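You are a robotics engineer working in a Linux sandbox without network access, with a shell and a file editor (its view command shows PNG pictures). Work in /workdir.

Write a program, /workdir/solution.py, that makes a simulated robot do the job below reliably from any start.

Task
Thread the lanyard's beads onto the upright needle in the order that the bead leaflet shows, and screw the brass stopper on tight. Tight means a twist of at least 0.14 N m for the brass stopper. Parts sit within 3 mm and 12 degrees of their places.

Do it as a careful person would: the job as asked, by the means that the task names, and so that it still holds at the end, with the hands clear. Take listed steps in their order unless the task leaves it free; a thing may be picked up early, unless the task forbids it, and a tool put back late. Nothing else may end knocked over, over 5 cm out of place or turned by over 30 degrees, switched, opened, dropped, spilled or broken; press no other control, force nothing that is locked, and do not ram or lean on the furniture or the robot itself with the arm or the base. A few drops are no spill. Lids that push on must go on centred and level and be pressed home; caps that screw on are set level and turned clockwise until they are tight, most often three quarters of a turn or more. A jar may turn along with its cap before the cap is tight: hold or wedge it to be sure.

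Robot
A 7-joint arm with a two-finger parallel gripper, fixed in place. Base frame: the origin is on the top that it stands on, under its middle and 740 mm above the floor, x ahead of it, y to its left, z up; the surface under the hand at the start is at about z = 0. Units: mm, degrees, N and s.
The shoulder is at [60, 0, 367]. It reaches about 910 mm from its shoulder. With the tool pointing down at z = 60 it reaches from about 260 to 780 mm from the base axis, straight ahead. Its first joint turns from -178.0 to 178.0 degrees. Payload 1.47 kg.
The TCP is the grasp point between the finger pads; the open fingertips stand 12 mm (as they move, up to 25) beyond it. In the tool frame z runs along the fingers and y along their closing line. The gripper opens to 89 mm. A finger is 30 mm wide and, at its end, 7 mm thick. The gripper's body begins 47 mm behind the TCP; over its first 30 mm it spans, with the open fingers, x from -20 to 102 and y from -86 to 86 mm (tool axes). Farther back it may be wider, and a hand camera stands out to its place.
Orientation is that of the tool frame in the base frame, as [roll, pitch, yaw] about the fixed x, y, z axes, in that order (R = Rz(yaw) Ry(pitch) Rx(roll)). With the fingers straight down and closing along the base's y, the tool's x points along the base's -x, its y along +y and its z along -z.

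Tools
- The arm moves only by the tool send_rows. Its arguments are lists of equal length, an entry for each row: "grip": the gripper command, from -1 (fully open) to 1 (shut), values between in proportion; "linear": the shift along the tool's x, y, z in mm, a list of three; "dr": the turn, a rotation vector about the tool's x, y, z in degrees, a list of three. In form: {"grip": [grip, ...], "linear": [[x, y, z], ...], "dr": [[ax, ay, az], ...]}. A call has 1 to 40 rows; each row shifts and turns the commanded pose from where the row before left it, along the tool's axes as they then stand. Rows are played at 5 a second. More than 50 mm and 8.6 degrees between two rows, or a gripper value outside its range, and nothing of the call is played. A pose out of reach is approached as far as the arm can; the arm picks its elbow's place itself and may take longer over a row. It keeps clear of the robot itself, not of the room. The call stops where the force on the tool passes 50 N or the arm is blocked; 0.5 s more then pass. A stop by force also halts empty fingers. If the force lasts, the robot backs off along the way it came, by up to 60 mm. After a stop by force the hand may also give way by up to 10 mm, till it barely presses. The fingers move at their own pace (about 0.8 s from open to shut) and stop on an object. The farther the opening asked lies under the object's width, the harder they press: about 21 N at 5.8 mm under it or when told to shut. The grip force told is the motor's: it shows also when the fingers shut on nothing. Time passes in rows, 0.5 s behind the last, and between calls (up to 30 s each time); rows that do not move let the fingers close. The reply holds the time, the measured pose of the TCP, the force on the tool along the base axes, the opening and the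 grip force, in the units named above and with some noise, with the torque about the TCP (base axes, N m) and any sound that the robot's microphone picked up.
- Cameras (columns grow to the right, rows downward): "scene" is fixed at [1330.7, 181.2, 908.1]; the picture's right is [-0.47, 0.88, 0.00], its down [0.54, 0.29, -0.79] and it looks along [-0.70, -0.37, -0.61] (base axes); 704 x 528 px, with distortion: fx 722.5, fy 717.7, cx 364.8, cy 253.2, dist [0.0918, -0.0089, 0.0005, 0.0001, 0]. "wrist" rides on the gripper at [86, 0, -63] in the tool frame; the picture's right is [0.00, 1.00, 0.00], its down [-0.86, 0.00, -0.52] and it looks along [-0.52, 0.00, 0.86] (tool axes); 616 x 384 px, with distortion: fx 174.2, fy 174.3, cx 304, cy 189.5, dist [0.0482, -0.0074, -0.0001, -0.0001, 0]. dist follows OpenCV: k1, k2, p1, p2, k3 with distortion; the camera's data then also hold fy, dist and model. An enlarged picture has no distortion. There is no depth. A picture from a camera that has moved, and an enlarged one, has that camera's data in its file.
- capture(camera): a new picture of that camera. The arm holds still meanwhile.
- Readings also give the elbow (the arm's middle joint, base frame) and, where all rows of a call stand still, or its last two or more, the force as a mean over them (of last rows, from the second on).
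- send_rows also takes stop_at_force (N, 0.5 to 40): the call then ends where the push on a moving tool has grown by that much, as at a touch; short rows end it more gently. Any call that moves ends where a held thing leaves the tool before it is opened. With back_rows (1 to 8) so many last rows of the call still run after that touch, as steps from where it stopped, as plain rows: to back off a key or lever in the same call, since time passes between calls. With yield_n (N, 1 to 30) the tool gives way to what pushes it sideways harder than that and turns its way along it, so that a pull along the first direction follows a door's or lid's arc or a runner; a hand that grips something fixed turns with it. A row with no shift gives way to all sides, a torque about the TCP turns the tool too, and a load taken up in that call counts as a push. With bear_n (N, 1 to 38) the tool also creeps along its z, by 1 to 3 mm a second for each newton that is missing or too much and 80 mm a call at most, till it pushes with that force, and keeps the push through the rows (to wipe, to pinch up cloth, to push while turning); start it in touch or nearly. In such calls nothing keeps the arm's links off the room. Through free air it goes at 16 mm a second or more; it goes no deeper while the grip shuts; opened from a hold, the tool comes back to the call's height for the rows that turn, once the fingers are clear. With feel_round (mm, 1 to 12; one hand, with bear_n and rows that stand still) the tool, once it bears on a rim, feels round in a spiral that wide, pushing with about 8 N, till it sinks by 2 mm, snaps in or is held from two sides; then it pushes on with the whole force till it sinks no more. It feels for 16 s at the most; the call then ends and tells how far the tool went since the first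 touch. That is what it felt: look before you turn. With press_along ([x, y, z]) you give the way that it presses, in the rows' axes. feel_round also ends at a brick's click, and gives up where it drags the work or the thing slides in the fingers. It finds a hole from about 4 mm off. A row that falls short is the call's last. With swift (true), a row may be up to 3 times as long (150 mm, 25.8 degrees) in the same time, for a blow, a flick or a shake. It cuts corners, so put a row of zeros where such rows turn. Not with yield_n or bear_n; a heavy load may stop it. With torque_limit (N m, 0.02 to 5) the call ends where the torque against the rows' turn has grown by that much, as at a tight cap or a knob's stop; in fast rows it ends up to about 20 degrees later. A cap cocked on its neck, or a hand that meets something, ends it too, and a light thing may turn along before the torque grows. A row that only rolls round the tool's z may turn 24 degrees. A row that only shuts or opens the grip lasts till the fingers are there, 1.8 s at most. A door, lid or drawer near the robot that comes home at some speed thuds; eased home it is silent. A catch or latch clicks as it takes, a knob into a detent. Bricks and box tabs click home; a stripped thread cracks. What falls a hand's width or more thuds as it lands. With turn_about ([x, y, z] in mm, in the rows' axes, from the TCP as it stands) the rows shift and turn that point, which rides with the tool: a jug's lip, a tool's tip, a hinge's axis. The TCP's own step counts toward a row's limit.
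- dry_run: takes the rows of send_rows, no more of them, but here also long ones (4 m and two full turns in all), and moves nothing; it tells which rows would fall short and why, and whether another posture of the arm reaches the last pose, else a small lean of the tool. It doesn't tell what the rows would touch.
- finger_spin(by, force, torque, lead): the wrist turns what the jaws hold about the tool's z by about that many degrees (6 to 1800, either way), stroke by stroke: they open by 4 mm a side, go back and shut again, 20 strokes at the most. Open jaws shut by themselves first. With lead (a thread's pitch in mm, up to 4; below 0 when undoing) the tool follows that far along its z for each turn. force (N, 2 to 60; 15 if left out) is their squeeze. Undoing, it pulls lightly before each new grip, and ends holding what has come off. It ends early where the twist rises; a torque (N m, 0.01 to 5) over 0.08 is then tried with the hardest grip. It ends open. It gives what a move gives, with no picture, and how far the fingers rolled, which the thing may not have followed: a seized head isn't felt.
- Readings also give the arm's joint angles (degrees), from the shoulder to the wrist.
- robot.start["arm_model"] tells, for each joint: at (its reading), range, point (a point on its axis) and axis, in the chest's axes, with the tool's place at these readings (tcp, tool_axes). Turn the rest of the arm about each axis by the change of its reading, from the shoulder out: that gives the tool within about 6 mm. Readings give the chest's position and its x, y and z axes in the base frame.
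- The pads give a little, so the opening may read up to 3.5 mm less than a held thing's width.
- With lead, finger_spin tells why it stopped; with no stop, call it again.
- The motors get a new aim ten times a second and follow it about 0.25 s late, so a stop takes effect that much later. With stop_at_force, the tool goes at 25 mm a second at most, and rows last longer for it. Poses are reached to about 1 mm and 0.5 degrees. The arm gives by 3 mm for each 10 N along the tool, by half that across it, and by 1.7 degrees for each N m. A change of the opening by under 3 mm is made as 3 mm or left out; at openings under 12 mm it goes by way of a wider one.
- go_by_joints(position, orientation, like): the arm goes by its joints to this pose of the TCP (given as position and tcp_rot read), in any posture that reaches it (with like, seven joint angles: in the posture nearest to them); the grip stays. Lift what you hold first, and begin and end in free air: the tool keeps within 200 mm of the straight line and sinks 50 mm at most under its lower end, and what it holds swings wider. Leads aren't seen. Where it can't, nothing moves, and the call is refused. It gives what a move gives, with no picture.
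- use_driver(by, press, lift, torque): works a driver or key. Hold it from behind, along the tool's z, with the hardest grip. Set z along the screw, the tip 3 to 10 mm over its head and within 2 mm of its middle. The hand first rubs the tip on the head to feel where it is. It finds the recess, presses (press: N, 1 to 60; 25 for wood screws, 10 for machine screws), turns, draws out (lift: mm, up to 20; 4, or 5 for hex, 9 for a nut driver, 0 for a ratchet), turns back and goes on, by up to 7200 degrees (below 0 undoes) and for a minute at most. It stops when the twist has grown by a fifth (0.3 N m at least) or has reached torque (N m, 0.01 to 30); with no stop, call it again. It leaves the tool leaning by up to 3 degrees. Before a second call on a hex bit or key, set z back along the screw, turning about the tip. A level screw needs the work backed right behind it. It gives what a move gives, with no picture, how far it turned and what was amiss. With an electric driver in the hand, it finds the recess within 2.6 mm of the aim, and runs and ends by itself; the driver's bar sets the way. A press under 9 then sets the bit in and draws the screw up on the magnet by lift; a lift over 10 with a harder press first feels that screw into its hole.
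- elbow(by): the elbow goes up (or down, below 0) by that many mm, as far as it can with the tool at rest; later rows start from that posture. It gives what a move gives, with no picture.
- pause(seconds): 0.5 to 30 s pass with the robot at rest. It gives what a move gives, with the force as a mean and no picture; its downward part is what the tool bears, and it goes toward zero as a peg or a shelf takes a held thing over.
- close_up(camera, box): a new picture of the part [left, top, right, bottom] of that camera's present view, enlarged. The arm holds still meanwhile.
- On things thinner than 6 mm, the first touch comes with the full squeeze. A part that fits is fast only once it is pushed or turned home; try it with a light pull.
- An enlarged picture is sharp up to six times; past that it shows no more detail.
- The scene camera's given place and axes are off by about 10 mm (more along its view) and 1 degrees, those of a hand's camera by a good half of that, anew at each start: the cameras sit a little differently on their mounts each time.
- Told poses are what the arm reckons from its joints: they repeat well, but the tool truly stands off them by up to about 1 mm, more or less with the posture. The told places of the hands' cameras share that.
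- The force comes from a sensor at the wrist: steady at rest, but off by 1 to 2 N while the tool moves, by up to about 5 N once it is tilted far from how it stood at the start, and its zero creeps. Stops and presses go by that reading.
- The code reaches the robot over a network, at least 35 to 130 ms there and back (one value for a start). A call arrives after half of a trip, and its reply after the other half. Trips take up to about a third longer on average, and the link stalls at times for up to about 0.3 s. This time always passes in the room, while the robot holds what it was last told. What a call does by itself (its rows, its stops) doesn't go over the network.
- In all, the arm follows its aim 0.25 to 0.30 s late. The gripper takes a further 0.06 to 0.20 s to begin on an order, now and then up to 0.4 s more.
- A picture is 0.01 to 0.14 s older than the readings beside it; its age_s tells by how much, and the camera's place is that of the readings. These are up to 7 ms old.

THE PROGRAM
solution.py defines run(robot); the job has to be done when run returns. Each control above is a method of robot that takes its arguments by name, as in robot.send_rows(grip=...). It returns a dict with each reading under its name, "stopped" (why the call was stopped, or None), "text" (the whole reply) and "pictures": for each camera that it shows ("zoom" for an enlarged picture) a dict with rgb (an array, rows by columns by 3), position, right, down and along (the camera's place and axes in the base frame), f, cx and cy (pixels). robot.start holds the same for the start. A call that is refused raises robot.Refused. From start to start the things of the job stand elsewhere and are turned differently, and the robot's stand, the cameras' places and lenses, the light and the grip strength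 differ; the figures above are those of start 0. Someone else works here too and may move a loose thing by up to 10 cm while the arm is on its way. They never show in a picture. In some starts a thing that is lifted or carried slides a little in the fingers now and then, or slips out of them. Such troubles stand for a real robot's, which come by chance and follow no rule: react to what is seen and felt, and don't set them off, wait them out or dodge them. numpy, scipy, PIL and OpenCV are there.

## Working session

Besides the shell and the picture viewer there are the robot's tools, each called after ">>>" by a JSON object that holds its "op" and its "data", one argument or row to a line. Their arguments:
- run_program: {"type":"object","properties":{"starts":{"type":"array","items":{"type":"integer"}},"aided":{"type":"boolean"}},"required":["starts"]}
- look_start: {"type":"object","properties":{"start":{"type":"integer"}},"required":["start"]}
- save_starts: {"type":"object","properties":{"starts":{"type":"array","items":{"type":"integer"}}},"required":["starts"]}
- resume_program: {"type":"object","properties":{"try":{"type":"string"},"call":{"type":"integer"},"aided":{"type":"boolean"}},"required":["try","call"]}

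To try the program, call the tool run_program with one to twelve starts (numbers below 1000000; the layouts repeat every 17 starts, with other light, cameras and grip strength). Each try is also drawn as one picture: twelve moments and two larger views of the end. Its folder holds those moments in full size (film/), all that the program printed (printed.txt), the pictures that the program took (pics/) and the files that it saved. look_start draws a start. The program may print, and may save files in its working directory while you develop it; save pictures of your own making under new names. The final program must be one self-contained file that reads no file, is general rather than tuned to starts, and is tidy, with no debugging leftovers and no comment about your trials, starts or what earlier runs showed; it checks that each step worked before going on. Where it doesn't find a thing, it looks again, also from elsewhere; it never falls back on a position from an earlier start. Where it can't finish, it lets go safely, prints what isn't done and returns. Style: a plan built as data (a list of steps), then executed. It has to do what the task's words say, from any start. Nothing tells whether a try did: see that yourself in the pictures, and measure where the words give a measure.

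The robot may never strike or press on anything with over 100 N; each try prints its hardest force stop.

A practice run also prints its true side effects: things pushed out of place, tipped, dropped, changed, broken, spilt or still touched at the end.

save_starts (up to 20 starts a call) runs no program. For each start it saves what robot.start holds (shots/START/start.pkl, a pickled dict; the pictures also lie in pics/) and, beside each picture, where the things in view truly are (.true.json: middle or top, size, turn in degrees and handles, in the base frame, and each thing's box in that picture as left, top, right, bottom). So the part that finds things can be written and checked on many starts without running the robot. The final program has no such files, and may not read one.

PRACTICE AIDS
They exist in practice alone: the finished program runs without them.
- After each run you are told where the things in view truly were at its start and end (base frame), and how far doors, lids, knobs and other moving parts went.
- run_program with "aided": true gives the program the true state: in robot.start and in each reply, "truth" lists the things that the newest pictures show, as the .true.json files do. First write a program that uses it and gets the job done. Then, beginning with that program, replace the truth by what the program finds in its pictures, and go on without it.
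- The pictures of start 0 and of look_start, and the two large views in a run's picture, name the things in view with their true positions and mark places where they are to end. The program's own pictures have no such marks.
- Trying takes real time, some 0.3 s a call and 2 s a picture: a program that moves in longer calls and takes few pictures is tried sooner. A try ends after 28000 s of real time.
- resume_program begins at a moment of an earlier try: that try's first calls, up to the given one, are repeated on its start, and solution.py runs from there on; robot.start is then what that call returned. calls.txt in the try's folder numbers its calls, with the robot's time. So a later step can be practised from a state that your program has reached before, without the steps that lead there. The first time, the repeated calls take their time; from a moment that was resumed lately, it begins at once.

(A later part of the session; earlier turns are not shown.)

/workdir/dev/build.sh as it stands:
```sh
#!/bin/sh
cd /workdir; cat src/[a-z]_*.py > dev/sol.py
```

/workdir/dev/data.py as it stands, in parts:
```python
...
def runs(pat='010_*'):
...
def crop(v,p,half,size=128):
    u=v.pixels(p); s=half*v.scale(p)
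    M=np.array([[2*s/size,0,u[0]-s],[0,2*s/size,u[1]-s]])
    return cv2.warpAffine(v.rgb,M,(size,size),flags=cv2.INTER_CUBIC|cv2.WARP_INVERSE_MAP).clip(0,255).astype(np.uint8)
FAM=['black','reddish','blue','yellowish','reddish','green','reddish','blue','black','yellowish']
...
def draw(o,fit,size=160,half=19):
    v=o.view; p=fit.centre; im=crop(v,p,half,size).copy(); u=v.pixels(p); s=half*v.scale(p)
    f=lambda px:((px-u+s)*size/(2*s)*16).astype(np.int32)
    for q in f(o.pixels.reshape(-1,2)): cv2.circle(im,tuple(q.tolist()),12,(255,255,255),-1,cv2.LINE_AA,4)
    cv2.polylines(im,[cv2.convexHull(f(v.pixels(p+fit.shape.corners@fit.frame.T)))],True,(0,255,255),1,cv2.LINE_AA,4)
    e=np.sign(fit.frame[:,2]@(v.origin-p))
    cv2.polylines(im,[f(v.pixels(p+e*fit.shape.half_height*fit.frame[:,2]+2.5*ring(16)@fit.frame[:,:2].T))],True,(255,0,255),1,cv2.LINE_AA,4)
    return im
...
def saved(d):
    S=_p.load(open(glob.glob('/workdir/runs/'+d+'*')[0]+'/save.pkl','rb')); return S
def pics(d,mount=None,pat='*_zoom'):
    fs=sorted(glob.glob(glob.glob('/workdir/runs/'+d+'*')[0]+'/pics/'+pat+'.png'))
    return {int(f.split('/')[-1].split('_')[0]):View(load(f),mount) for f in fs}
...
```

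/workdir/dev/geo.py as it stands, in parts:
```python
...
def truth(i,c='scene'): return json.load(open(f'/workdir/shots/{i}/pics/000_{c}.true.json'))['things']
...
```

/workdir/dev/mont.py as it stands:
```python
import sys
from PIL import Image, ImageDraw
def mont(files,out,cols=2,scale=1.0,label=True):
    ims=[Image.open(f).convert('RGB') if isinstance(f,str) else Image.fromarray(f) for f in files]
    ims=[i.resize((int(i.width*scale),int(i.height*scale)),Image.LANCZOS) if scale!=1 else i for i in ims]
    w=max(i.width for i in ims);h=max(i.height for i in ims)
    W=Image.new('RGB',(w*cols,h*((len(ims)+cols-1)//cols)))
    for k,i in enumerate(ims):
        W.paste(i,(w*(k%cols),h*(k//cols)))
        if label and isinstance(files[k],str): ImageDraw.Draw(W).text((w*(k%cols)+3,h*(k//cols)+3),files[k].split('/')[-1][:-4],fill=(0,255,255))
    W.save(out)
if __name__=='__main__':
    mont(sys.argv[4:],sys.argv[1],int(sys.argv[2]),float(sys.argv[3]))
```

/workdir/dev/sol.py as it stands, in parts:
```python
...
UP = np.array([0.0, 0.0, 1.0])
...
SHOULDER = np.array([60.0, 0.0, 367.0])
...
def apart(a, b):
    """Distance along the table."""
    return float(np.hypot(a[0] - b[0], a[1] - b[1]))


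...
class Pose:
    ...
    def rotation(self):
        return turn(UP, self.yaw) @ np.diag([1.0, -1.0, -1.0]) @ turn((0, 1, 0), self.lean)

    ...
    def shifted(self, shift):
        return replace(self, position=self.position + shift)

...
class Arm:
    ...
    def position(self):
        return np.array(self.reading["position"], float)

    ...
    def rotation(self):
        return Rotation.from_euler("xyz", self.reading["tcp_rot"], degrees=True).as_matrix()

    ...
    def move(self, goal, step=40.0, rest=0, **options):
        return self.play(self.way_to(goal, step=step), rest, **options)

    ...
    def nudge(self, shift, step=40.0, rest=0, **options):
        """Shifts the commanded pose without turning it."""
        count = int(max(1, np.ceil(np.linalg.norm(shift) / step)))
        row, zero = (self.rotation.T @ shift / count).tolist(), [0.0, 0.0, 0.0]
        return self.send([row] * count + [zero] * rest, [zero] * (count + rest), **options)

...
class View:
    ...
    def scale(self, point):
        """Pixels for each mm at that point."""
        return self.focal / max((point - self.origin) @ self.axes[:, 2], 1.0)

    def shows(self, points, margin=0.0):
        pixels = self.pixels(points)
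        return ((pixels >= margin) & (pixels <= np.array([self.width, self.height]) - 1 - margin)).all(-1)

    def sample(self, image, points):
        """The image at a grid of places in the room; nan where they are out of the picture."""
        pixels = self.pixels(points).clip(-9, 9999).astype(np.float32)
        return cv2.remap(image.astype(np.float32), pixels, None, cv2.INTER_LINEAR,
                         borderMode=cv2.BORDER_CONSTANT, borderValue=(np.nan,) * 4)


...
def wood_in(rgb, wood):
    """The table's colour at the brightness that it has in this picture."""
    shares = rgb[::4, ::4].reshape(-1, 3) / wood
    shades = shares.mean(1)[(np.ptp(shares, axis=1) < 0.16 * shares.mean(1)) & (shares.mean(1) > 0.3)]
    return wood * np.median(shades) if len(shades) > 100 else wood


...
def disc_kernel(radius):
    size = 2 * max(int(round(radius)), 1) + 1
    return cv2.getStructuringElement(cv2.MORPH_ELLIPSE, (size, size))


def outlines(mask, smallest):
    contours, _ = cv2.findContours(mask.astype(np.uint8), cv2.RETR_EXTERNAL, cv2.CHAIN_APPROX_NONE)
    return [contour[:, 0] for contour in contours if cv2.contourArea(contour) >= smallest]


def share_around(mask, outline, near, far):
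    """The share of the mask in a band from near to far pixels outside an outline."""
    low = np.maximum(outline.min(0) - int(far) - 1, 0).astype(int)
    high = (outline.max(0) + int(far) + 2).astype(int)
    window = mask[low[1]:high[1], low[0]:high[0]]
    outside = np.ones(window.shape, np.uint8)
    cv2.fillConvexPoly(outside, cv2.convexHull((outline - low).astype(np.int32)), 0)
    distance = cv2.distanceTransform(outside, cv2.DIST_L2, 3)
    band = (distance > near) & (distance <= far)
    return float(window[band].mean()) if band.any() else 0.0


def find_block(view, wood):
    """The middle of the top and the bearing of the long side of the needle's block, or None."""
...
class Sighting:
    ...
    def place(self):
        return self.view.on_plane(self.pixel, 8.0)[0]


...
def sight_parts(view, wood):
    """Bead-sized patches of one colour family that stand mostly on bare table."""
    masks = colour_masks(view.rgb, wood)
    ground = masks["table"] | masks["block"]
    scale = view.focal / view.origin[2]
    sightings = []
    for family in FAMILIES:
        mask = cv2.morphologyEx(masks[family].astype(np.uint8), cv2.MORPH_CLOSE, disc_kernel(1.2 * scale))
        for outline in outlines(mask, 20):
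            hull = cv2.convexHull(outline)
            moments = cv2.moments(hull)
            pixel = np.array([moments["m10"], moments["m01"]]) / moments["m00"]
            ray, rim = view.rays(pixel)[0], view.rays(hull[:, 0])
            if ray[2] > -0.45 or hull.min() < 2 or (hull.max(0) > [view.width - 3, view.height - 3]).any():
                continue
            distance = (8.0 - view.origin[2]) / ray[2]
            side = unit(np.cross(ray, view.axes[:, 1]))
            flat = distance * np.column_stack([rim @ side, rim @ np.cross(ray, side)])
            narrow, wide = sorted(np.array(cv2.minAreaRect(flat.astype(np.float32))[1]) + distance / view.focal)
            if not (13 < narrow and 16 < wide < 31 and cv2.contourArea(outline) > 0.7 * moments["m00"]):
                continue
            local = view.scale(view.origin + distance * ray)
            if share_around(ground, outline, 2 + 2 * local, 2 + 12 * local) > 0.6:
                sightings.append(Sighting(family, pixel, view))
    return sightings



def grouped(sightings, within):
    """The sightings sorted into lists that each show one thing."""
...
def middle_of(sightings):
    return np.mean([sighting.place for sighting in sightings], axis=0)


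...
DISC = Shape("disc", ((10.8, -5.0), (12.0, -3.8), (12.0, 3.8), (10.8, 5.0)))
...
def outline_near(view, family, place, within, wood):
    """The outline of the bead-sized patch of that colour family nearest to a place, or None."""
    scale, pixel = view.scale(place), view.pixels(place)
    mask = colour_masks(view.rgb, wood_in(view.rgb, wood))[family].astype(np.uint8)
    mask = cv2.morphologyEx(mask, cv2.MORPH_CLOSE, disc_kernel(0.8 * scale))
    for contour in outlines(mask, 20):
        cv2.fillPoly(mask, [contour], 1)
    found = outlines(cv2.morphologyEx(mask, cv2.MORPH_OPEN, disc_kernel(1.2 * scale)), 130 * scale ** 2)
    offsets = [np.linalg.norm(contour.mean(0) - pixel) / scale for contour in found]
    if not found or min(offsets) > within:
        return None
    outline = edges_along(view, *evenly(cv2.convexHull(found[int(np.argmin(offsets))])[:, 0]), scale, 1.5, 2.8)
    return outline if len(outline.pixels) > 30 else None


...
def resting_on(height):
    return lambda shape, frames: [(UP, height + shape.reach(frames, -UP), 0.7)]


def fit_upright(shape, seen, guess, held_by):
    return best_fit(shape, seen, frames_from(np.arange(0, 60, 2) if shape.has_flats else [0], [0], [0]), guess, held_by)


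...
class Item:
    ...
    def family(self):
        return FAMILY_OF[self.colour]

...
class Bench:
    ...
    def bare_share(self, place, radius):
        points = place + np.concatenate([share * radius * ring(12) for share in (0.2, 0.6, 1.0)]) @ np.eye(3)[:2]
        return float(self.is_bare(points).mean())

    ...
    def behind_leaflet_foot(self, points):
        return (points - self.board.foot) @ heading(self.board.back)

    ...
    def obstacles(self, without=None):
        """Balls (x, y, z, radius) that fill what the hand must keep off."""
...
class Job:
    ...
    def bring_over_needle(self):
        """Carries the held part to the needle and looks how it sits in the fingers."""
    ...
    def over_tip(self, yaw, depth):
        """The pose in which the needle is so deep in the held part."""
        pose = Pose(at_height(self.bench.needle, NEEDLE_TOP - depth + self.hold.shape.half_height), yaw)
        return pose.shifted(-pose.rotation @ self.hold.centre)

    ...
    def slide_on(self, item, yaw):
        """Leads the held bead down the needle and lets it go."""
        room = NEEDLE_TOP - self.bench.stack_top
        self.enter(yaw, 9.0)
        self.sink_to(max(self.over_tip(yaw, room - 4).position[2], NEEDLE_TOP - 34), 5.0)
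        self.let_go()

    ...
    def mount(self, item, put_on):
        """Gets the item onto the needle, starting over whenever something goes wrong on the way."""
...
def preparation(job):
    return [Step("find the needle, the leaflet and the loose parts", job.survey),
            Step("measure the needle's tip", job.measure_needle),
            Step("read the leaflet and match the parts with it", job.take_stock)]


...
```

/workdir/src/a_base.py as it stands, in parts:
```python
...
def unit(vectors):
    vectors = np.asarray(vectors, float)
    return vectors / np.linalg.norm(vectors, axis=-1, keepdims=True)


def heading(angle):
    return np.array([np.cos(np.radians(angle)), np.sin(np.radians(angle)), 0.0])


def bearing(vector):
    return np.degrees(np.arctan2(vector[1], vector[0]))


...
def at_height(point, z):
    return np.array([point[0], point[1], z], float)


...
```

View /workdir/view/m.png

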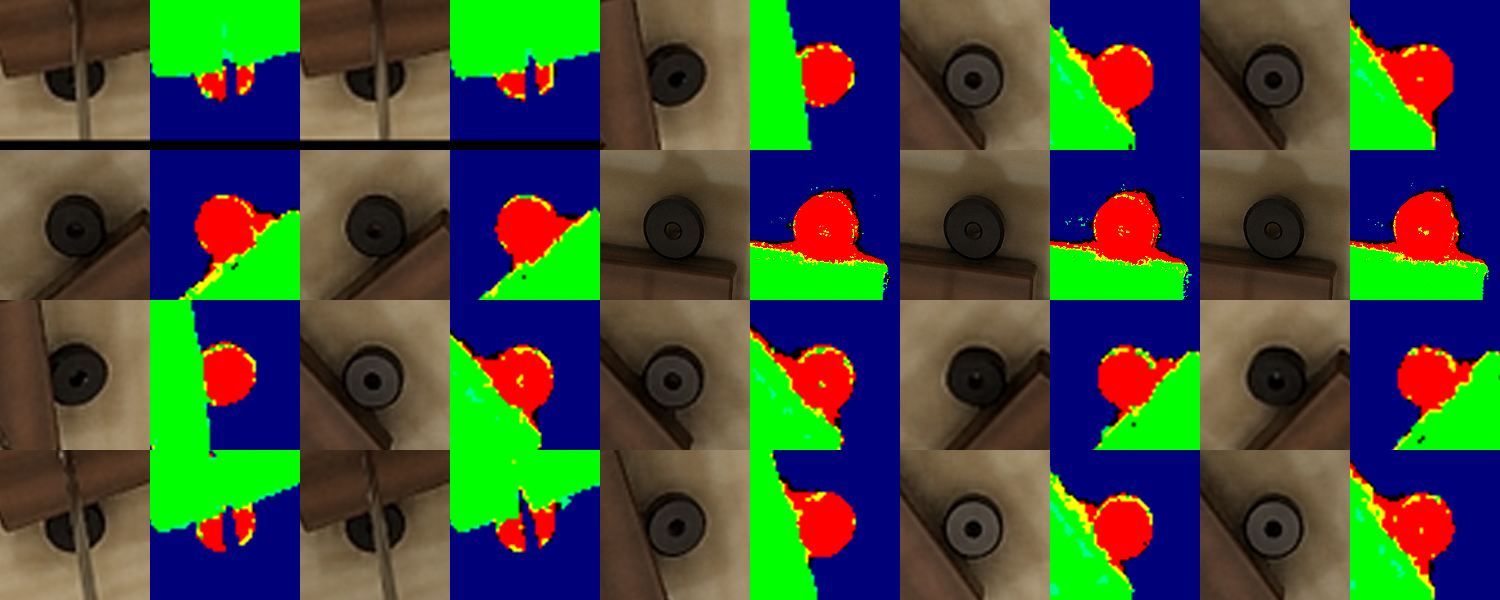

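```bash
cd /workdir/dev; cat > t1.py <<'E'
from data import *
S=saved('013_start116'); E=S[-1]; V=pics('013_start116',E['mount']); wood=E['wood']; B=E['bench']
p=np.array([556,-317,5.]); ims=[]
def viz(v,p,wood):
    w=wood_in(v.rgb,wood); g=cv2.GaussianBlur(v.rgb,(0,0),max(0.7,0.4*v.scale(p)))
    L=np.log((g+1)/(w+1)); q=copy(v); c=L[...,2]-L[...,0]
    q.rgb=np.dstack([128+c*250]*3).astype(np.float32); q.rgb[c>0.15]*=[1,.6,.6]
    return [crop(v,p,30,130),crop(q,p,30,130)]
for n in (11,14,32,54): ims+=viz(V[n],p,wood)
for o in runs():
    k=0
    for t in o['parts']:
        if t['name']=='disc bead':
            c=np.array(t['centre']); vs=[v for _,v in o['zooms'] if v.shows(c,60)]
            if vs and k<1: ims+=viz(vs[0],c,o['wood']); k+=1
    c=np.array([*o['needle_xy'][:2],10]) if 'needle_xy' in o else None
    b=[(v,find_block(v,o['wood'])) for v in o['views']]; b=[x for x in b if x[1]]
    v,(c,yaw)=b[len(b)//2]; ims+=viz(v,c+30*unit(at_height(v.origin-c,0))-10*UP,o['wood'])
mont(ims,'/workdir/view/m.png',12)
E
python3 t1.py
```

```text
(no output)
```

View /workdir/view/m.png

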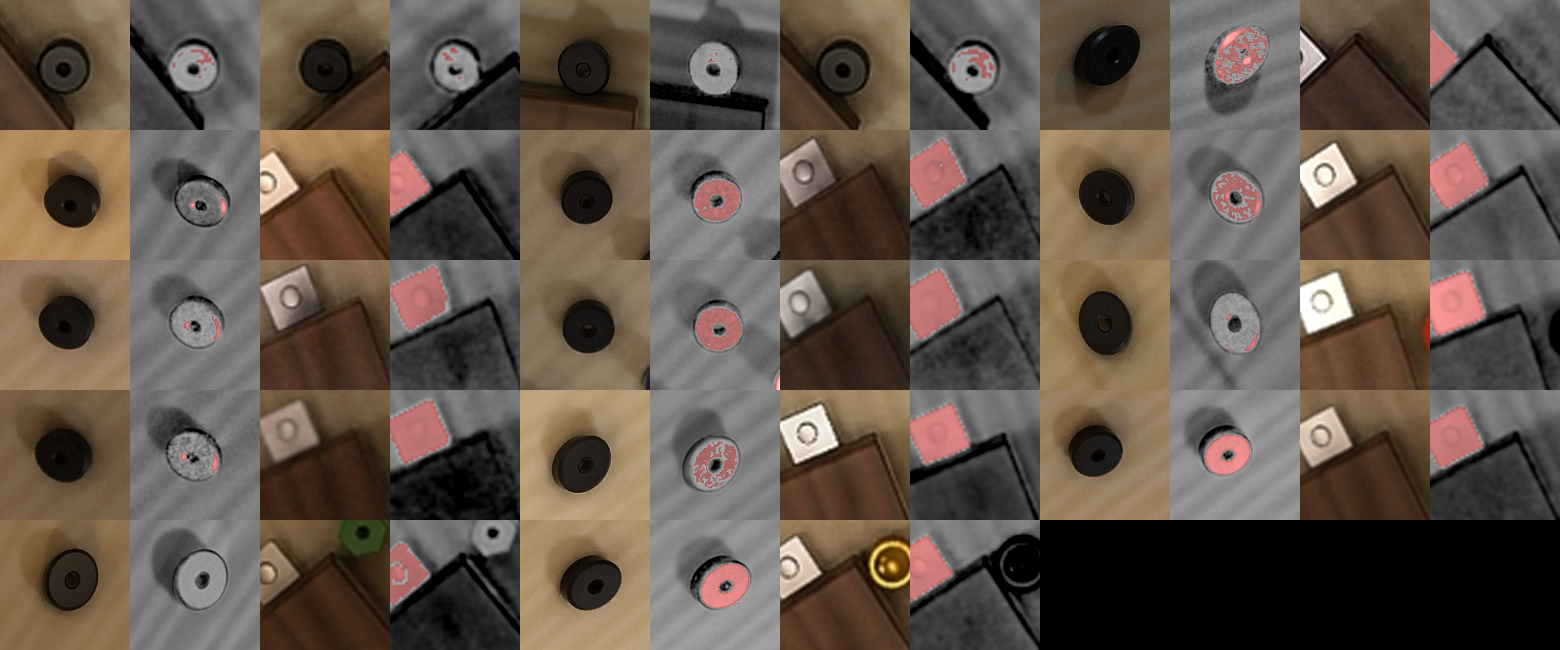

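```bash
cd /workdir; cat > dev/ed.py <<'E'
def sub(f,a,b):
    f='/workdir/src/'+f if '/' not in f else f
    s=open(f).read(); assert s.count(a)==1,(f,a,s.count(a)); open(f,'w').write(s.replace(a,b))
def between(f,a,b,new):
    f='/workdir/src/'+f if '/' not in f else f
    s=open(f).read(); assert s.count(a)==1,(a,s.count(a)); i=s.index(a); j=s.index(b,i+1) if b else len(s); open(f,'w').write(s[:i]+new+s[j:])
E
cd dev; python3 - <<'E'
from ed import *
sub('b_view.py','def share_around(','''def patches(mask, scale, widest):
    """The outlines in a mask. A patch wider than so many mm is cut apart at its narrow places."""
    def filled(outline):
        return cv2.fillPoly(np.zeros(mask.shape, np.uint8), [outline], 1)

    kernel = disc_kernel(4.0 * scale)
    for outline in outlines(mask, 20):
        if 2 * cv2.minEnclosingCircle(outline)[1] < widest * scale:
            yield outline
        else:
            for core in outlines(cv2.erode(filled(outline), kernel), 1):
                yield from outlines(cv2.dilate(filled(core), kernel), 20)


def share_around(''')
sub('c_find.py',"        for outline in outlines(mask, 20):\n            hull","        for outline in patches(mask, scale, 34.0):\n            hull")
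sub('d_shape.py',"""    found = outlines(cv2.morphologyEx(mask, cv2.MORPH_OPEN, disc_kernel(1.2 * scale)), 130 * scale ** 2)
""","""    mask = cv2.morphologyEx(mask, cv2.MORPH_OPEN, disc_kernel(1.2 * scale))
    found = [contour for contour in patches(mask, scale, 0.0 if family == "black" else 34.0)
             if cv2.contourArea(contour) > 130 * scale ** 2]
""")
E
sh build.sh
cat > t1.py <<'E'
from data import *
S=saved('013_start116'); E=S[-1]; V=pics('013_start116',E['mount']); wood=E['wood']; B=E['bench']
p=np.array([557.5,-316.5,5.]); ims=[]
for n,v in V.items():
    if v.shows(p,10):
        if v.focal<400: print(n,[(x.family,x.place.round()[:2].tolist()) for x in sight_parts(v,wood) if apart(x.place,p)<20],end='; ')
        else:
            o=outline_near(v,'black',p,15,wood)
            if o: f=fit_upright(DISC,[o],p,resting_on(0)); print(n,f.centre,f.misfit); ims.append(draw(o,f))
mont(ims[:8],'/workdir/view/m.png',8)
print([ (t['name'],t['size']) for t in truth(0) if 'plug' in t['name']][:1])
for o in runs():
    ss=[s for v in o['views'] for s in sight_parts(v,o['wood'])]
    G=grouped(ss,28); print(o['name'],[sum(apart(s.place,t['centre'])<20 and s.family==f for s in ss) for t,f in zip(o['parts'],FAM)],[(g[0].family[:3],len(g)) for g in G if min(apart(middle_of(g),t['centre']) for t in o['parts'])>20])
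E
python3 t1.py
cat > x_entry.py <<'E'
import sol, numpy as np, spy
from sol import *
def main(robot):
    job=Job(robot)
    for s in preparation(job): s.action()
    arm=job.arm
    for item in job.order[:4]:
        def trials(item,yaw):
            above=job.over_tip(yaw,-3.0); tip=above.position[2]-3
            for name,kw in (('plain6',dict(stop_at_force=6.0)),('plain10',dict(stop_at_force=10.0)),('yield',dict(stop_at_force=8.0,yield_n=1.0))):
                for axis in (0,1):
                    out=[]
                    for off in (0,-1.2,1.2,-2,2,-2.8,2.8):
                        arm.move(above.shifted(above.rotation[:,axis]*off),step=12,rest=1)
                        e=(arm.position-above.position)@above.rotation
                        st=arm.nudge((tip-8-arm.position[2])*UP,1.5,**kw)
                        e2=(arm.position-above.position)@above.rotation
                        F=np.array(arm.reading['ft_force'])@above.rotation
                        out.append((e[axis],'%+.1f>%+.1f,%+.1f d%.1f%s F%+.1f'%(e[axis],e2[axis],e2[1-axis],tip-arm.position[2],'S' if st else '',F[axis])))
                        arm.nudge((above.position[2]+1-arm.position[2])*UP)
                    print('RES',item.shape.name,name,'xy'[axis],' | '.join(t for _,t in sorted(out)))
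                old=job.hold.centre; job.bring_over_needle(); print('RES moved',job.hold.centre-old); above=job.over_tip(yaw,-3.0)
            job.slide_on(item,yaw)
        job.mount(item,trials)
def run(robot): spy.run(robot,main)
E
cd ..; printf "import sys; sys.path.insert(0,'/workdir/dev')\nfrom x_entry import run\n" > solution.py
```

```text
4 []; 5 []; 8 [('black', [558.0, -316.0])]; 11 [('black', [557.0, -316.0])]; 12 [('black', [558.0, -315.0])]; 14 [('black', [555.0, -316.0])]; 15 [('black', [554.0, -315.0])]; 32 [ 556.05 -315.89    5.04] 0.4196849870260164
33 [ 555.83 -315.54    5.04] 0.5996332693756695
34 [ 555.9  -315.56    5.05] 0.6290949713193367
51 [('black', [558.0, -317.0])]; 54 [('black', [557.0, -316.0])]; 55 [('black', [557.0, -316.0])]; 57 [('black', [554.0, -316.0])]; 58 [('black', [554.0, -315.0])]; 64 [ 557.27 -315.65    5.05] 0.7238336636134017
65 [ 556.88 -315.7     5.03] 0.7758121765912552
66 [ 556.89 -315.08    5.07] 0.9514198692386847
79 []; 80 []; 83 [('black', [559.0, -316.0])]; 86 [('black', [558.0, -315.0])]; 87 []; 89 []; 90 []; 96 [ 556.32 -316.08    5.02] 0.4133863668583296
97 [ 556.34 -316.01    5.04] 0.452987177330147
98 [ 556.4  -316.01    5.03] 0.5123857327398865
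115 [('black', [558.0, -317.0])]; 118 [('black', [557.0, -316.0])]; 119 [('black', [557.0, -316.0])]; 128 [ 556.   -316.05    5.03] 0.4537270055999452
129 [ 555.87 -316.08    5.03] 0.3839341658425237
130 [ 555.83 -315.61    5.03] 0.682725482743198
[]
101 [1, 5, 5, 4, 4, 1, 6, 5, 4, 2] [('bla', 1), ('bla', 4), ('yel', 2)]
103 [4, 4, 2, 4, 5, 6, 5, 2, 6, 4] [('bla', 2), ('yel', 2)]
104 [5, 3, 2, 3, 4, 4, 4, 5, 6, 5] [('bla', 2), ('bla', 3), ('yel', 1)]
105 [5, 2, 5, 4, 4, 6, 4, 5, 3, 2] [('bla', 3), ('yel', 1)]
106 [2, 4, 5, 4, 4, 4, 4, 6, 5, 2] [('bla', 2), ('bla', 2), ('yel', 1)]
107 [6, 5, 5, 4, 6, 5, 2, 4, 4, 4] [('bla', 2), ('bla', 3), ('yel', 2)]
108 [5, 6, 3, 6, 4, 6, 5, 3, 4, 4] [('bla', 1), ('yel', 1)]
109 [4, 4, 5, 6, 4, 6, 4, 5, 5, 2] [('red', 1), ('bla', 3), ('yel', 1), ('bla', 1), ('bla', 1)]
110 [2, 2, 4, 2, 6, 5, 2, 5, 4, 4] [('bla', 2), ('bla', 2), ('yel', 1)]
113 [4, 4, 5, 2, 4, 2, 2, 4, 5, 4] [('bla', 2), ('bla', 2), ('yel', 1)]
114 [4, 4, 5, 4, 2, 6, 6, 4, 4, 2] [('bla', 2), ('bla', 2)]
115 [1, 2, 5, 6, 1, 4, 2, 4, 4, 6] [('yel', 2), ('bla', 2)]
```

>>> {"op": "run_program", "data": {
  "starts": [104],
  "aided": true
}}

```text
start 104: the program ran to its end; ended at 1226 s after 857 calls; force stops 0; side effects: none; picture: runs/015_start104/film.png
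truly, at the start (base frame, mm): disc bead middle [647.0, -221.0, 5.0], turned 15.0 degrees; round bead middle [362.0, -334.0, 9.0], turned 30.0 degrees; barrel bead middle [725.0, -187.0, 10.0], turned 27.0 degrees; hex bead middle [408.0, -339.0, 8.0], turned 102.0 degrees; round bead middle [514.0, -225.0, 9.0], turned 155.0 degrees; hex bead middle [650.0, -167.0, 8.0], turned 152.0 degrees; barrel bead middle [491.0, -409.0, 10.0], turned -81.0 degrees; round bead middle [732.0, -313.0, 9.0], turned -29.0 degrees; disc bead middle [542.0, -281.0, 5.0], turned 29.0 degrees; brass stopper middle [676.0, -424.0, 8.0], turned 74.0 degrees; blue cord plug middle [250.0, -199.0, 7.0], turned -180.0 degrees
truly, at the end (base frame, mm): disc bead middle [485.0, -301.0, 15.0], turned 178.0 degrees; round bead middle [362.0, -334.0, 9.0], turned 30.0 degrees; barrel bead middle [725.0, -187.0, 10.0], turned 27.0 degrees; hex bead middle [408.0, -339.0, 8.0], turned 102.0 degrees; round bead middle [514.0, -225.0, 9.0], turned 155.0 degrees; hex bead middle [650.0, -167.0, 8.0], turned 152.0 degrees; barrel bead middle [491.0, -409.0, 10.0], turned -81.0 degrees; round bead middle [732.0, -313.0, 9.0], turned -29.0 degrees; disc bead middle [482.0, -299.0, 5.0], turned 20.0 degrees; brass stopper middle [676.0, -424.0, 8.0], turned 74.0 degrees; bead leaflet middle [588.0, -597.0, 133.0], turned 179.0 degrees; blue strand middle [255.0, -325.0, 4.0]; blue cord plug middle [250.0, -451.0, 7.0], turned 180.0 degrees; orange strand middle [198.0, -325.0, 4.0]; orange cord plug middle [193.0, -451.0, 7.0], turned 180.0 degrees; blue cord plug middle [250.0, -199.0, 7.0], turned -180.0 degrees
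```

```bash
cd /workdir; grep -E '^RES|>> (needle|hand|held|spot|grasp)|!!|^  black|^Stop' runs/015_start104/log.txt | cut -c1-230 | head -60
```

```text
  >> needle [ 614.56 -324.4     0.  ] -30.499999999999986 180.02710998430848 Board(foot=array([ 590.75, -498.54,    0.  ]), back=np.float64(269.0))
  >> grasp ('thread', 'spin -30 lean 0 off 0.0 open 40')
  >> held [ 0.74 -0.   21.56] table -0.45
  >> hand [-0.18  0.31 -0.  ] disc [ 614.51 -325.36  203.54] tilt 0 brg 0 mis 0.06 sc 0.00 ('TRUE', 'disc ', array([-1.49,  0.64, -0.46]), 0, 58.0)
RES disc plain6 x -2.7>-1.6,+0.2 d8.0 F+2.7 | -2.1>-1.3,-0.1 d8.8 F+0.7 | -0.9>-1.3,+0.4 d8.6 F+0.1 | +0.2>+0.2,-0.1 d4.1S F+0.0 | +2.1>+1.3,+0.4 d2.8S F-0.5 | +2.5>+2.7,+0.1 d1.9S F+0.4 | +2.9>+3.9,-0.2 d2.0S F+0.3
RES disc plain6 y -2.8>-3.2,+1.3 d1.9S F-0.2 | -2.0>-1.8,+1.0 d2.1S F-0.1 | -0.8>-0.4,+0.6 d3.3S F+0.2 | +0.5>-0.0,-0.7 d8.1 F-0.1 | +0.6>+0.9,+0.1 d8.1 F-0.1 | +1.6>+1.5,+0.5 d3.9S F-0.3 | +2.1>+1.5,+0.8 d3.3S F-0.6
  >> hand [0.03 0.12 0.01] disc [ 614.91 -324.54  203.95] tilt 0 brg 0 mis 0.06 sc 0.02 ('TRUE', 'disc ', array([-1.09,  0.46, -0.05]), 1, 59.0)
RES moved [-0.04  0.   -0.01]
RES disc plain10 x -2.6>-1.2,+0.6 d8.0 F+3.5 | -2.3>-1.4,+0.6 d6.3 F+3.6 | -1.2>-1.5,+0.3 d7.8 F+0.1 | -0.3>-0.1,-0.2 d9.3 F+0.1 | +1.8>+2.6,+0.5 d3.2 F-3.2 | +2.9>+4.2,+0.7 d3.2 F-1.9 | +3.0>+3.6,-0.3 d2.5 F-1.8
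RES disc plain10 y -2.7>-2.7,+1.6 d2.6 F-0.4 | -2.2>-0.3,-0.7 d9.0 F+2.5 | -1.4>-0.4,+1.1 d4.6 F+1.6 | +0.2>+0.2,-0.3 d8.8 F+0.1 | +1.7>+1.3,-0.1 d8.4 F+0.1 | +2.1>+1.6,-0.2 d7.3 F-0.4 | +2.8>+1.8,-0.3 d9.4 F-2.3
  >> hand [-0.25  0.13 -0.  ] disc [ 614.92 -323.79  205.04] tilt 12 brg -31 mis 0.05 sc 0.05 ('TRUE', 'disc ', array([-1.08,  0.21, -0.96]), 10, 59.0)
  black disc bead: it has shifted in the fingers
  >> spot Pose(position=array([ 483.94, -300.45,   26.6 ]), yaw=np.float64(-35.325875551620534), lean=0.0)
  >> grasp ('thread', 'spin 60 lean 0 off 0.0 open 40')
  >> held [ 0.48  0.   21.18] table -0.21
  >> hand [-0.79  0.56 -0.01] disc [ 614.44 -324.55  205.41] tilt 0 brg 0 mis 0.05 sc -0.02 ('TRUE', 'disc ', array([-0.56,  0.45, -0.59]), 0, -54.0)
RES disc plain6 x -3.1>-1.2,+0.2 d7.1 F+3.4 | -1.8>-1.6,+0.2 d7.4 F+2.9 | -0.5>-0.7,+0.5 d9.0 F+0.2 | -0.1>+0.4,-0.3 d8.0 F+0.3 | +2.1>+1.9,-0.1 d2.3S F-0.1 | +3.2>+3.8,-0.1 d1.6S F-0.0 | +3.4>+4.0,-0.2 d2.0S F+0.1
RES disc plain6 y -3.5>-3.0,+0.2 d1.7S F-0.2 | -1.3>-0.6,+0.9 d3.3S F+1.1 | -0.4>-0.6,-0.0 d8.0 F+1.5 | +0.2>+0.1,+0.5 d8.8 F+0.1 | +1.5>+1.4,-0.1 d7.7 F-0.8 | +2.0>+1.8,-0.1 d8.0 F-2.3 | +3.0>+1.6,+0.6 d3.4S F-1.3
  >> hand [ 0.38 -0.03  0.03] disc [ 614.57 -323.96  205.44] tilt 0 brg 0 mis 0.18 sc 0.18 ('TRUE', 'disc ', array([-0.43,  0.04,  0.44]), 5, -55.0)
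RES moved [ 0.35  0.   -0.03]
RES disc plain10 x -2.6>-0.5,+0.2 d5.5 F+5.6 | -1.9>-1.1,+0.1 d7.1 F+2.9 | -0.4>-0.2,-0.2 d7.6 F+0.5 | -0.1>+0.2,-0.2 d7.3 F+0.4 | +1.6>+1.9,+0.4 d3.2 F-3.4 | +2.2>+2.6,+0.2 d3.9 F-3.6 | +2.8>+2.6,+0.5 d4.2 F-3.9
RES disc plain10 y -3.5>-3.7,+2.0 d2.2 F-0.1 | -2.4>-0.3,+0.4 d8.6 F+2.4 | -1.5>-0.3,+0.1 d8.6 F+1.4 | -0.1>+0.1,+0.2 d8.1 F+0.1 | +1.3>+1.4,+0.1 d7.9 F-0.4 | +1.5>+1.2,+0.2 d8.4 F-0.7 | +3.2>+1.6,+0.5 d8.2 F-2.4
  >> hand [ 0.1   0.02 -0.  ] disc [ 614.7  -323.37  205.24] tilt 75 brg -30 mis 0.06 sc 0.06 ('TRUE', 'disc ', array([-1.3 , -0.37, -0.76]), 14, -57.0)
  black disc bead: it has shifted in the fingers
  >> spot Pose(position=array([ 561.64, -137.48,   26.2 ]), yaw=np.float64(-15.325875551620538), lean=0.0)
  >> grasp ('thread', 'spin 10 lean 0 off 0.0 open 40')
  >> held [ 0.24  0.   21.27] table -0.44
  >> hand [-0.2   0.35 -0.01] disc [ 614.48 -322.71  204.93] tilt 0 brg 0 mis 0.07 sc 0.01 ('TRUE', 'disc ', array([-0.52,  0.29, -0.07]), 0, 48.0)
RES disc plain6 x -2.6>-2.2,+0.5 d7.7 F+0.8 | -2.5>-1.7,+0.6 d7.7 F+3.2 | -0.1>+0.7,+0.8 d7.8 F+0.7 | -0.1>-0.6,+1.0 d9.0 F+0.4 | +1.6>+1.1,+0.2 d2.7S F-0.2 | +2.3>+3.2,+0.6 d4.3 F-1.1 | +3.4>+3.4,+0.2 d7.1 F-0.0
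RES disc plain6 y -3.0>-3.0,+0.5 d7.2 F-0.2 | -2.6>-2.8,+0.6 d7.1 F-0.2 | -1.4>-1.2,+1.0 d7.5 F-0.3 | -0.7>-0.5,+0.8 d8.1 F-0.6 | +1.1>+1.2,-0.2 d8.7 F-0.3 | +2.5>+2.4,-0.2 d7.8 F-0.2 | +3.1>+3.3,+0.8 d7.3 F-0.1
  >> hand [-4.93  2.88  0.05] disc [ 609.83 -322.48  204.48] tilt 0 brg 0 mis 0.40 sc 0.35 ('TRUE', 'disc ', array([-6.17,  2.52, -5.52]), 1, 47.0)
  black disc bead: it has shifted in the fingers
  >> spot Pose(position=array([ 484.34, -300.74,   26.31]), yaw=np.float64(-35.325875551620534), lean=0.0)
  >> grasp ('thread', 'spin 40 lean 0 off 0.0 open 40')
  >> held [-0.23  0.   21.17] table -0.53
  >> hand [-0.55  0.57 -0.01] disc [ 613.14 -324.72  204.52] tilt 0 brg 0 mis 0.09 sc 0.03 ('TRUE', 'disc ', array([-0.86,  0.28, -0.48]), 1, 7.0)
RES disc plain6 x -2.8>-1.4,+0.6 d7.3 F+3.4 | -2.1>-1.6,+0.6 d8.8 F+1.5 | -1.1>-1.4,+0.1 d8.6 F+1.2 | +0.0>+0.1,+0.2 d7.9 F+0.8 | +1.6>+1.1,+0.1 d3.0S F+0.5 | +2.5>+3.3,-0.7 d1.8S F+0.6 | +3.0>+3.9,-0.1 d1.7S F+0.5
RES disc plain6 y -2.6>-2.3,+0.5 d1.7S F-0.6 | -1.7>-0.9,+0.6 d2.4S F+0.3 | -1.1>-0.5,-0.1 d3.6S F+0.0 | -0.0>-0.1,+0.2 d7.7 F-0.4 | +1.3>+1.1,-0.2 d8.5 F-0.6 | +2.3>+1.7,+0.4 d3.6S F-0.6 | +2.3>+2.3,+0.5 d2.8S F-0.7
  >> hand [ 0.55 -0.3   0.01] disc [ 614.43 -324.13  204.34] tilt 0 brg 0 mis 0.05 sc -0.00 ('TRUE', 'disc ', array([-0.57, -0.13,  0.34]), 2, 5.0)
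RES moved [ 0.63  0.   -0.01]
RES disc plain10 x -3.0>-0.6,+0.5 d3.4 F+3.3 | -1.4>-0.6,+0.4 d7.4 F+3.1 | -0.4>-0.7,+0.2 d7.7 F+0.6 | -0.2>+0.2,+0.3 d8.6 F+0.6 | +1.6>+2.0,-0.2 d2.7 F-3.2 | +2.0>+2.6,+0.5 d3.0 F-3.8 | +2.4>+2.8,-0.4 d3.2 F-3.7
RES disc plain10 y -3.0>-2.7,+1.5 d2.0 F-0.3 | -2.1>-0.4,+0.1 d7.9 F+1.6 | -1.6>-0.4,+0.1 d7.8 F+1.8 | +0.1>+0.5,+0.1 d8.1 F-0.4 | +1.5>+1.2,+0.5 d8.0 F-0.6 | +1.7>+1.3,+0.9 d7.5 F-1.1 | +2.3>+1.8,+0.6 d7.8 F-2.7
  >> hand [-1.01  0.69  0.04] disc [ 612.9  -324.74  203.68] tilt 0 brg 0 mis 0.37 sc 0.37 ('TRUE', 'disc ', array([-2.1 ,  0.26, -0.32]), 8, 3.0)
RES moved [-1.23  0.   -0.04]
RES disc yield x -3.3>-1.5,+0.2 d7.7 F+3.6 | -2.0>-1.5,+0.4 d8.1 F+1.8 | -1.2>-0.8,-0.1 d8.2 F+0.5 | -0.1>-0.3,-0.2 d7.7 F+0.5 | +1.2>+1.0,+0.7 d3.7 F-3.3 | +2.1>+1.7,-0.3 d3.4S F-0.0 | +3.4>+3.4,-0.1 d2.6S F+0.5
RES disc yield y -2.7>-3.1,+0.7 d2.6 F-0.5 | -2.6>-2.3,+0.9 d2.4S F-0.9 | -1.3>-0.5,-0.6 d7.8 F+1.0 | -0.3>+0.3,-0.1 d7.7 F-0.4 | +1.8>+1.4,+0.1 d6.9 F-1.4 | +2.0>+1.7,-0.5 d8.8 F-2.6 | +3.3>+2.6,+0.9 d3.2 F-1.6
  >> hand [ 0.29 -0.12 -0.01] disc [ 613.12 -323.7   204.48] tilt 12 brg -30 mis 0.06 sc 0.06 ('TRUE', 'disc ', array([-0.88,  0.3 , -0.52]), 10, 3.0)
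  black disc bead: it has shifted in the fingers
  >> spot Pose(position=array([ 485.55, -301.6 ,   26.2 ]), yaw=np.float64(-35.325875551620534), lean=0.0)
  >> grasp ('thread', 'spin -50 lean 0 off 0.0 open 40')
  >> held [ 0.09  0.   21.37] table -0.35
  >> hand [-1.2   0.68  0.02] disc [ 612.58 -324.7   204.25] tilt 0 brg 0 mis 0.07 sc -0.01 ('TRUE', 'disc ', array([-2.42,  1.3 , -1.75]), 1, 48.0)
RES disc plain6 x -2.6>-2.0,-0.1 d8.2 F+0.7 | -2.1>-1.9,+0.0 d7.8 F+0.8 | -1.4>-1.4,-0.4 d7.7 F+0.6 | -0.5>+0.4,+0.9 d4.8S F+0.1 | +1.7>+2.4,+0.3 d3.9S F+0.4 | +2.4>+3.1,+0.7 d4.0S F+0.3 | +3.3>+3.8,-0.1 d4.2S F+0.4
RES disc plain6 y -2.1>-2.0,+1.1 d4.9 F-0.5 | -1.7>-1.8,+0.6 d5.0 F-0.3 | -1.3>-0.5,-0.0 d6.0 F+0.2 | -0.1>-0.1,+0.1 d4.9S F-0.4 | +1.8>+1.6,+0.3 d5.6 F-0.7 | +2.1>+1.8,+0.4 d5.3S F-0.8 | +2.8>+2.9,+1.4 d5.0 F-0.7
  >> hand [-1.51  0.92  0.05] disc [ 612.56 -323.14  204.89] tilt 0 brg 0 mis 0.41 sc 0.41 ('TRUE', 'disc ', array([-3.44,  1.86, -3.11]), 5, 46.0)
  black disc bead: it has shifted in the fingers
  >> spot Pose(position=array([ 485.31, -301.43,   26.45]), yaw=np.float64(-35.325875551620534), lean=0.0)
  >> grasp ('thread', 'spin -80 lean 0 off 0.0 open 40')
  >> held [-0.35 -0.   21.  ] table -0.37
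  >> hand [ 0.42  0.02 -0.01] disc [ 614.3  -324.03  205.48] tilt 0 brg 0 mis 0.09 sc 0.03 ('TRUE', 'disc ', array([-0.7 , -0.03,  0.48]), 0, 127.0)
```

View /workdir/view/m.png

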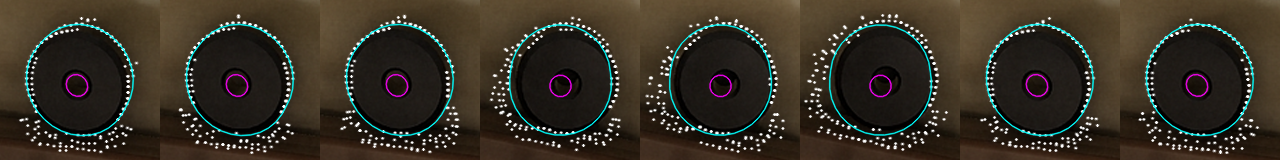

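```bash
cd /workdir; grep -E '>> (examined|spot|any|pick)|!!|^  black|^Stop' runs/015_start104/log.txt | sed 's/Pose(position=array//; s/yaw=np.*//; s/array//' | cut -c1-150 | tail -32
```

```text
  >> any2 disc [ 486.87 -302.51    5.22] tilt 0 brg 0 mis 0.19 sc 0.01 ('TRUE', 'disc ', ([-0.13,  0.49,  0.22]), 0, 110.0)
  >> examined black [ 486.87 -302.51    5.22] black disc bead True
  >> pick disc [ 487.23 -302.86    5.03] tilt 0 brg 0 mis 0.14 sc 0.01 ('TRUE', 'disc ', ([0.23, 0.14, 0.03]), 0, 110.0)
  black disc bead: it has shifted in the fingers
  >> spot ([ 485.36, -301.46,   26.53]), 
  >> any2 disc [ 562.18 -137.      5.68] tilt 0 brg 0 mis 0.18 sc 0.00 ('TRUE', 'disc ', ([ 0.18, -0.  ,  0.68]), 0, -43.0)
  >> examined black [ 562.18 -137.      5.68] black disc bead True
  >> pick disc [ 562.31 -136.65    5.01] tilt 0 brg 0 mis 0.11 sc -0.03 ('TRUE', 'disc ', ([0.31, 0.35, 0.01]), 0, -43.0)
  black disc bead: it has shifted in the fingers
  >> spot ([ 485.92, -301.86,   25.89]), 
  >> any2 disc [ 481.57 -298.72    5.71] tilt 0 brg 0 mis 0.63 sc 0.57 ('TRUE', 'disc ', ([-0.43,  0.28,  0.71]), 0, 20.0)
  >> examined black [ 485.45 -297.89   16.71] black disc bead False
  >> any2 disc [ 481.72 -298.79    5.68] tilt 0 brg 0 mis 0.74 sc 0.71 ('TRUE', 'disc ', ([-0.28,  0.21,  0.68]), 0, 20.0)
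  >> examined black [ 484.93 -299.17    8.  ] None False
  >> any2 disc [ 481.89 -298.69    5.62] tilt 0 brg 0 mis 0.67 sc 0.58 ('TRUE', 'disc ', ([-0.11,  0.31,  0.62]), 0, 20.0)
  >> examined black [ 482.2  -298.85    8.  ] None False
  >> any2 disc [ 481.72 -298.59    5.96] tilt 0 brg 0 mis 0.66 sc 0.66 ('TRUE', 'disc ', ([-0.28,  0.41,  0.96]), 0, 20.0)
  >> examined black [ 482.96 -297.96    8.  ] None False
  >> any2 disc [ 481.76 -298.51    5.76] tilt 0 brg 0 mis 0.67 sc 0.63 ('TRUE', 'disc ', ([-0.24,  0.49,  0.76]), 0, 20.0)
  >> examined black [ 481.95 -301.78    8.  ] None False
  >> any2 disc [ 481.46 -298.46    5.84] tilt 0 brg 0 mis 0.65 sc 0.63 ('TRUE', 'disc ', ([-0.54,  0.54,  0.84]), 0, 20.0)
  >> examined black [ 480.81 -299.54    8.  ] None False
  >> any2 disc [ 481.5  -298.15    5.86] tilt 0 brg 0 mis 0.65 sc 0.62 ('TRUE', 'disc ', ([-0.5 ,  0.85,  0.86]), 0, 20.0)
  >> examined black [ 484.   -297.88    8.  ] None False
  >> any2 disc [ 481.83 -298.65    6.04] tilt 0 brg 0 mis 0.67 sc 0.67 ('TRUE', 'disc ', ([-0.17,  0.35,  1.04]), 0, 20.0)
  >> examined black [ 483.   -297.86    8.  ] None False
  >> any2 disc [ 481.89 -298.45    5.86] tilt 0 brg 0 mis 0.65 sc 0.61 ('TRUE', 'disc ', ([-0.11,  0.55,  0.86]), 0, 20.0)
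  >> examined black [ 482.36 -301.79    8.  ] None False
  >> any2 disc [ 481.62 -298.35    6.11] tilt 0 brg 0 mis 0.70 sc 0.68 ('TRUE', 'disc ', ([-0.38,  0.65,  1.11]), 0, 20.0)
  >> examined black [ 480.61 -299.35    8.  ] None False
  >> any2 disc [ 481.61 -298.33    6.01] tilt 0 brg 0 mis 0.68 sc 0.66 ('TRUE', 'disc ', ([-0.39,  0.67,  1.01]), 0, 20.0)
  >> examined black [ 484.29 -298.05    8.  ] None False
```

```bash
cd /workdir/dev; cat > t1.py <<'E'
from data import *
ims=[]
for name in ('013_start102','015_start104','013_start117'):
    B=saved(name)[-1]['bench']
    g=np.stack([*np.meshgrid(np.arange(-100,1000,2.),np.arange(-700,600,2.)[::-1]),np.zeros((650,550))],-1)
    bare=np.zeros(g.shape[:2],bool)
    for v,m in B.bare_maps: bare|=np.nan_to_num(v.sample(m,g))>0.5
    im=np.dstack([bare*160]*3).astype(np.uint8)
    f=lambda p:(int((p[0]+100)/2),int((598-p[1])/2))
    for b in B.obstacles():
        if b[2]<40: cv2.circle(im,f(b),int(b[3]/2),(255,255,0))
    mid=bearing(B.needle-SHOULDER)
    for reach in np.arange(400,661,20.):
        for sw in np.arange(-40,41,2.5):
            s=at_height(SHOULDER+reach*heading(mid+sw),0)
            cv2.circle(im,f(s),2,(255,0,0) if B.behind_leaflet_foot(s)>=-50 else (0,0,255) if B.bare_share(s,70)<=0.85 else (0,255,0),-1)
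    ims.append(im)
mont(ims,'/workdir/view/m.png',3,0.9)
E
python3 t1.py
```

```text
(no output)
```

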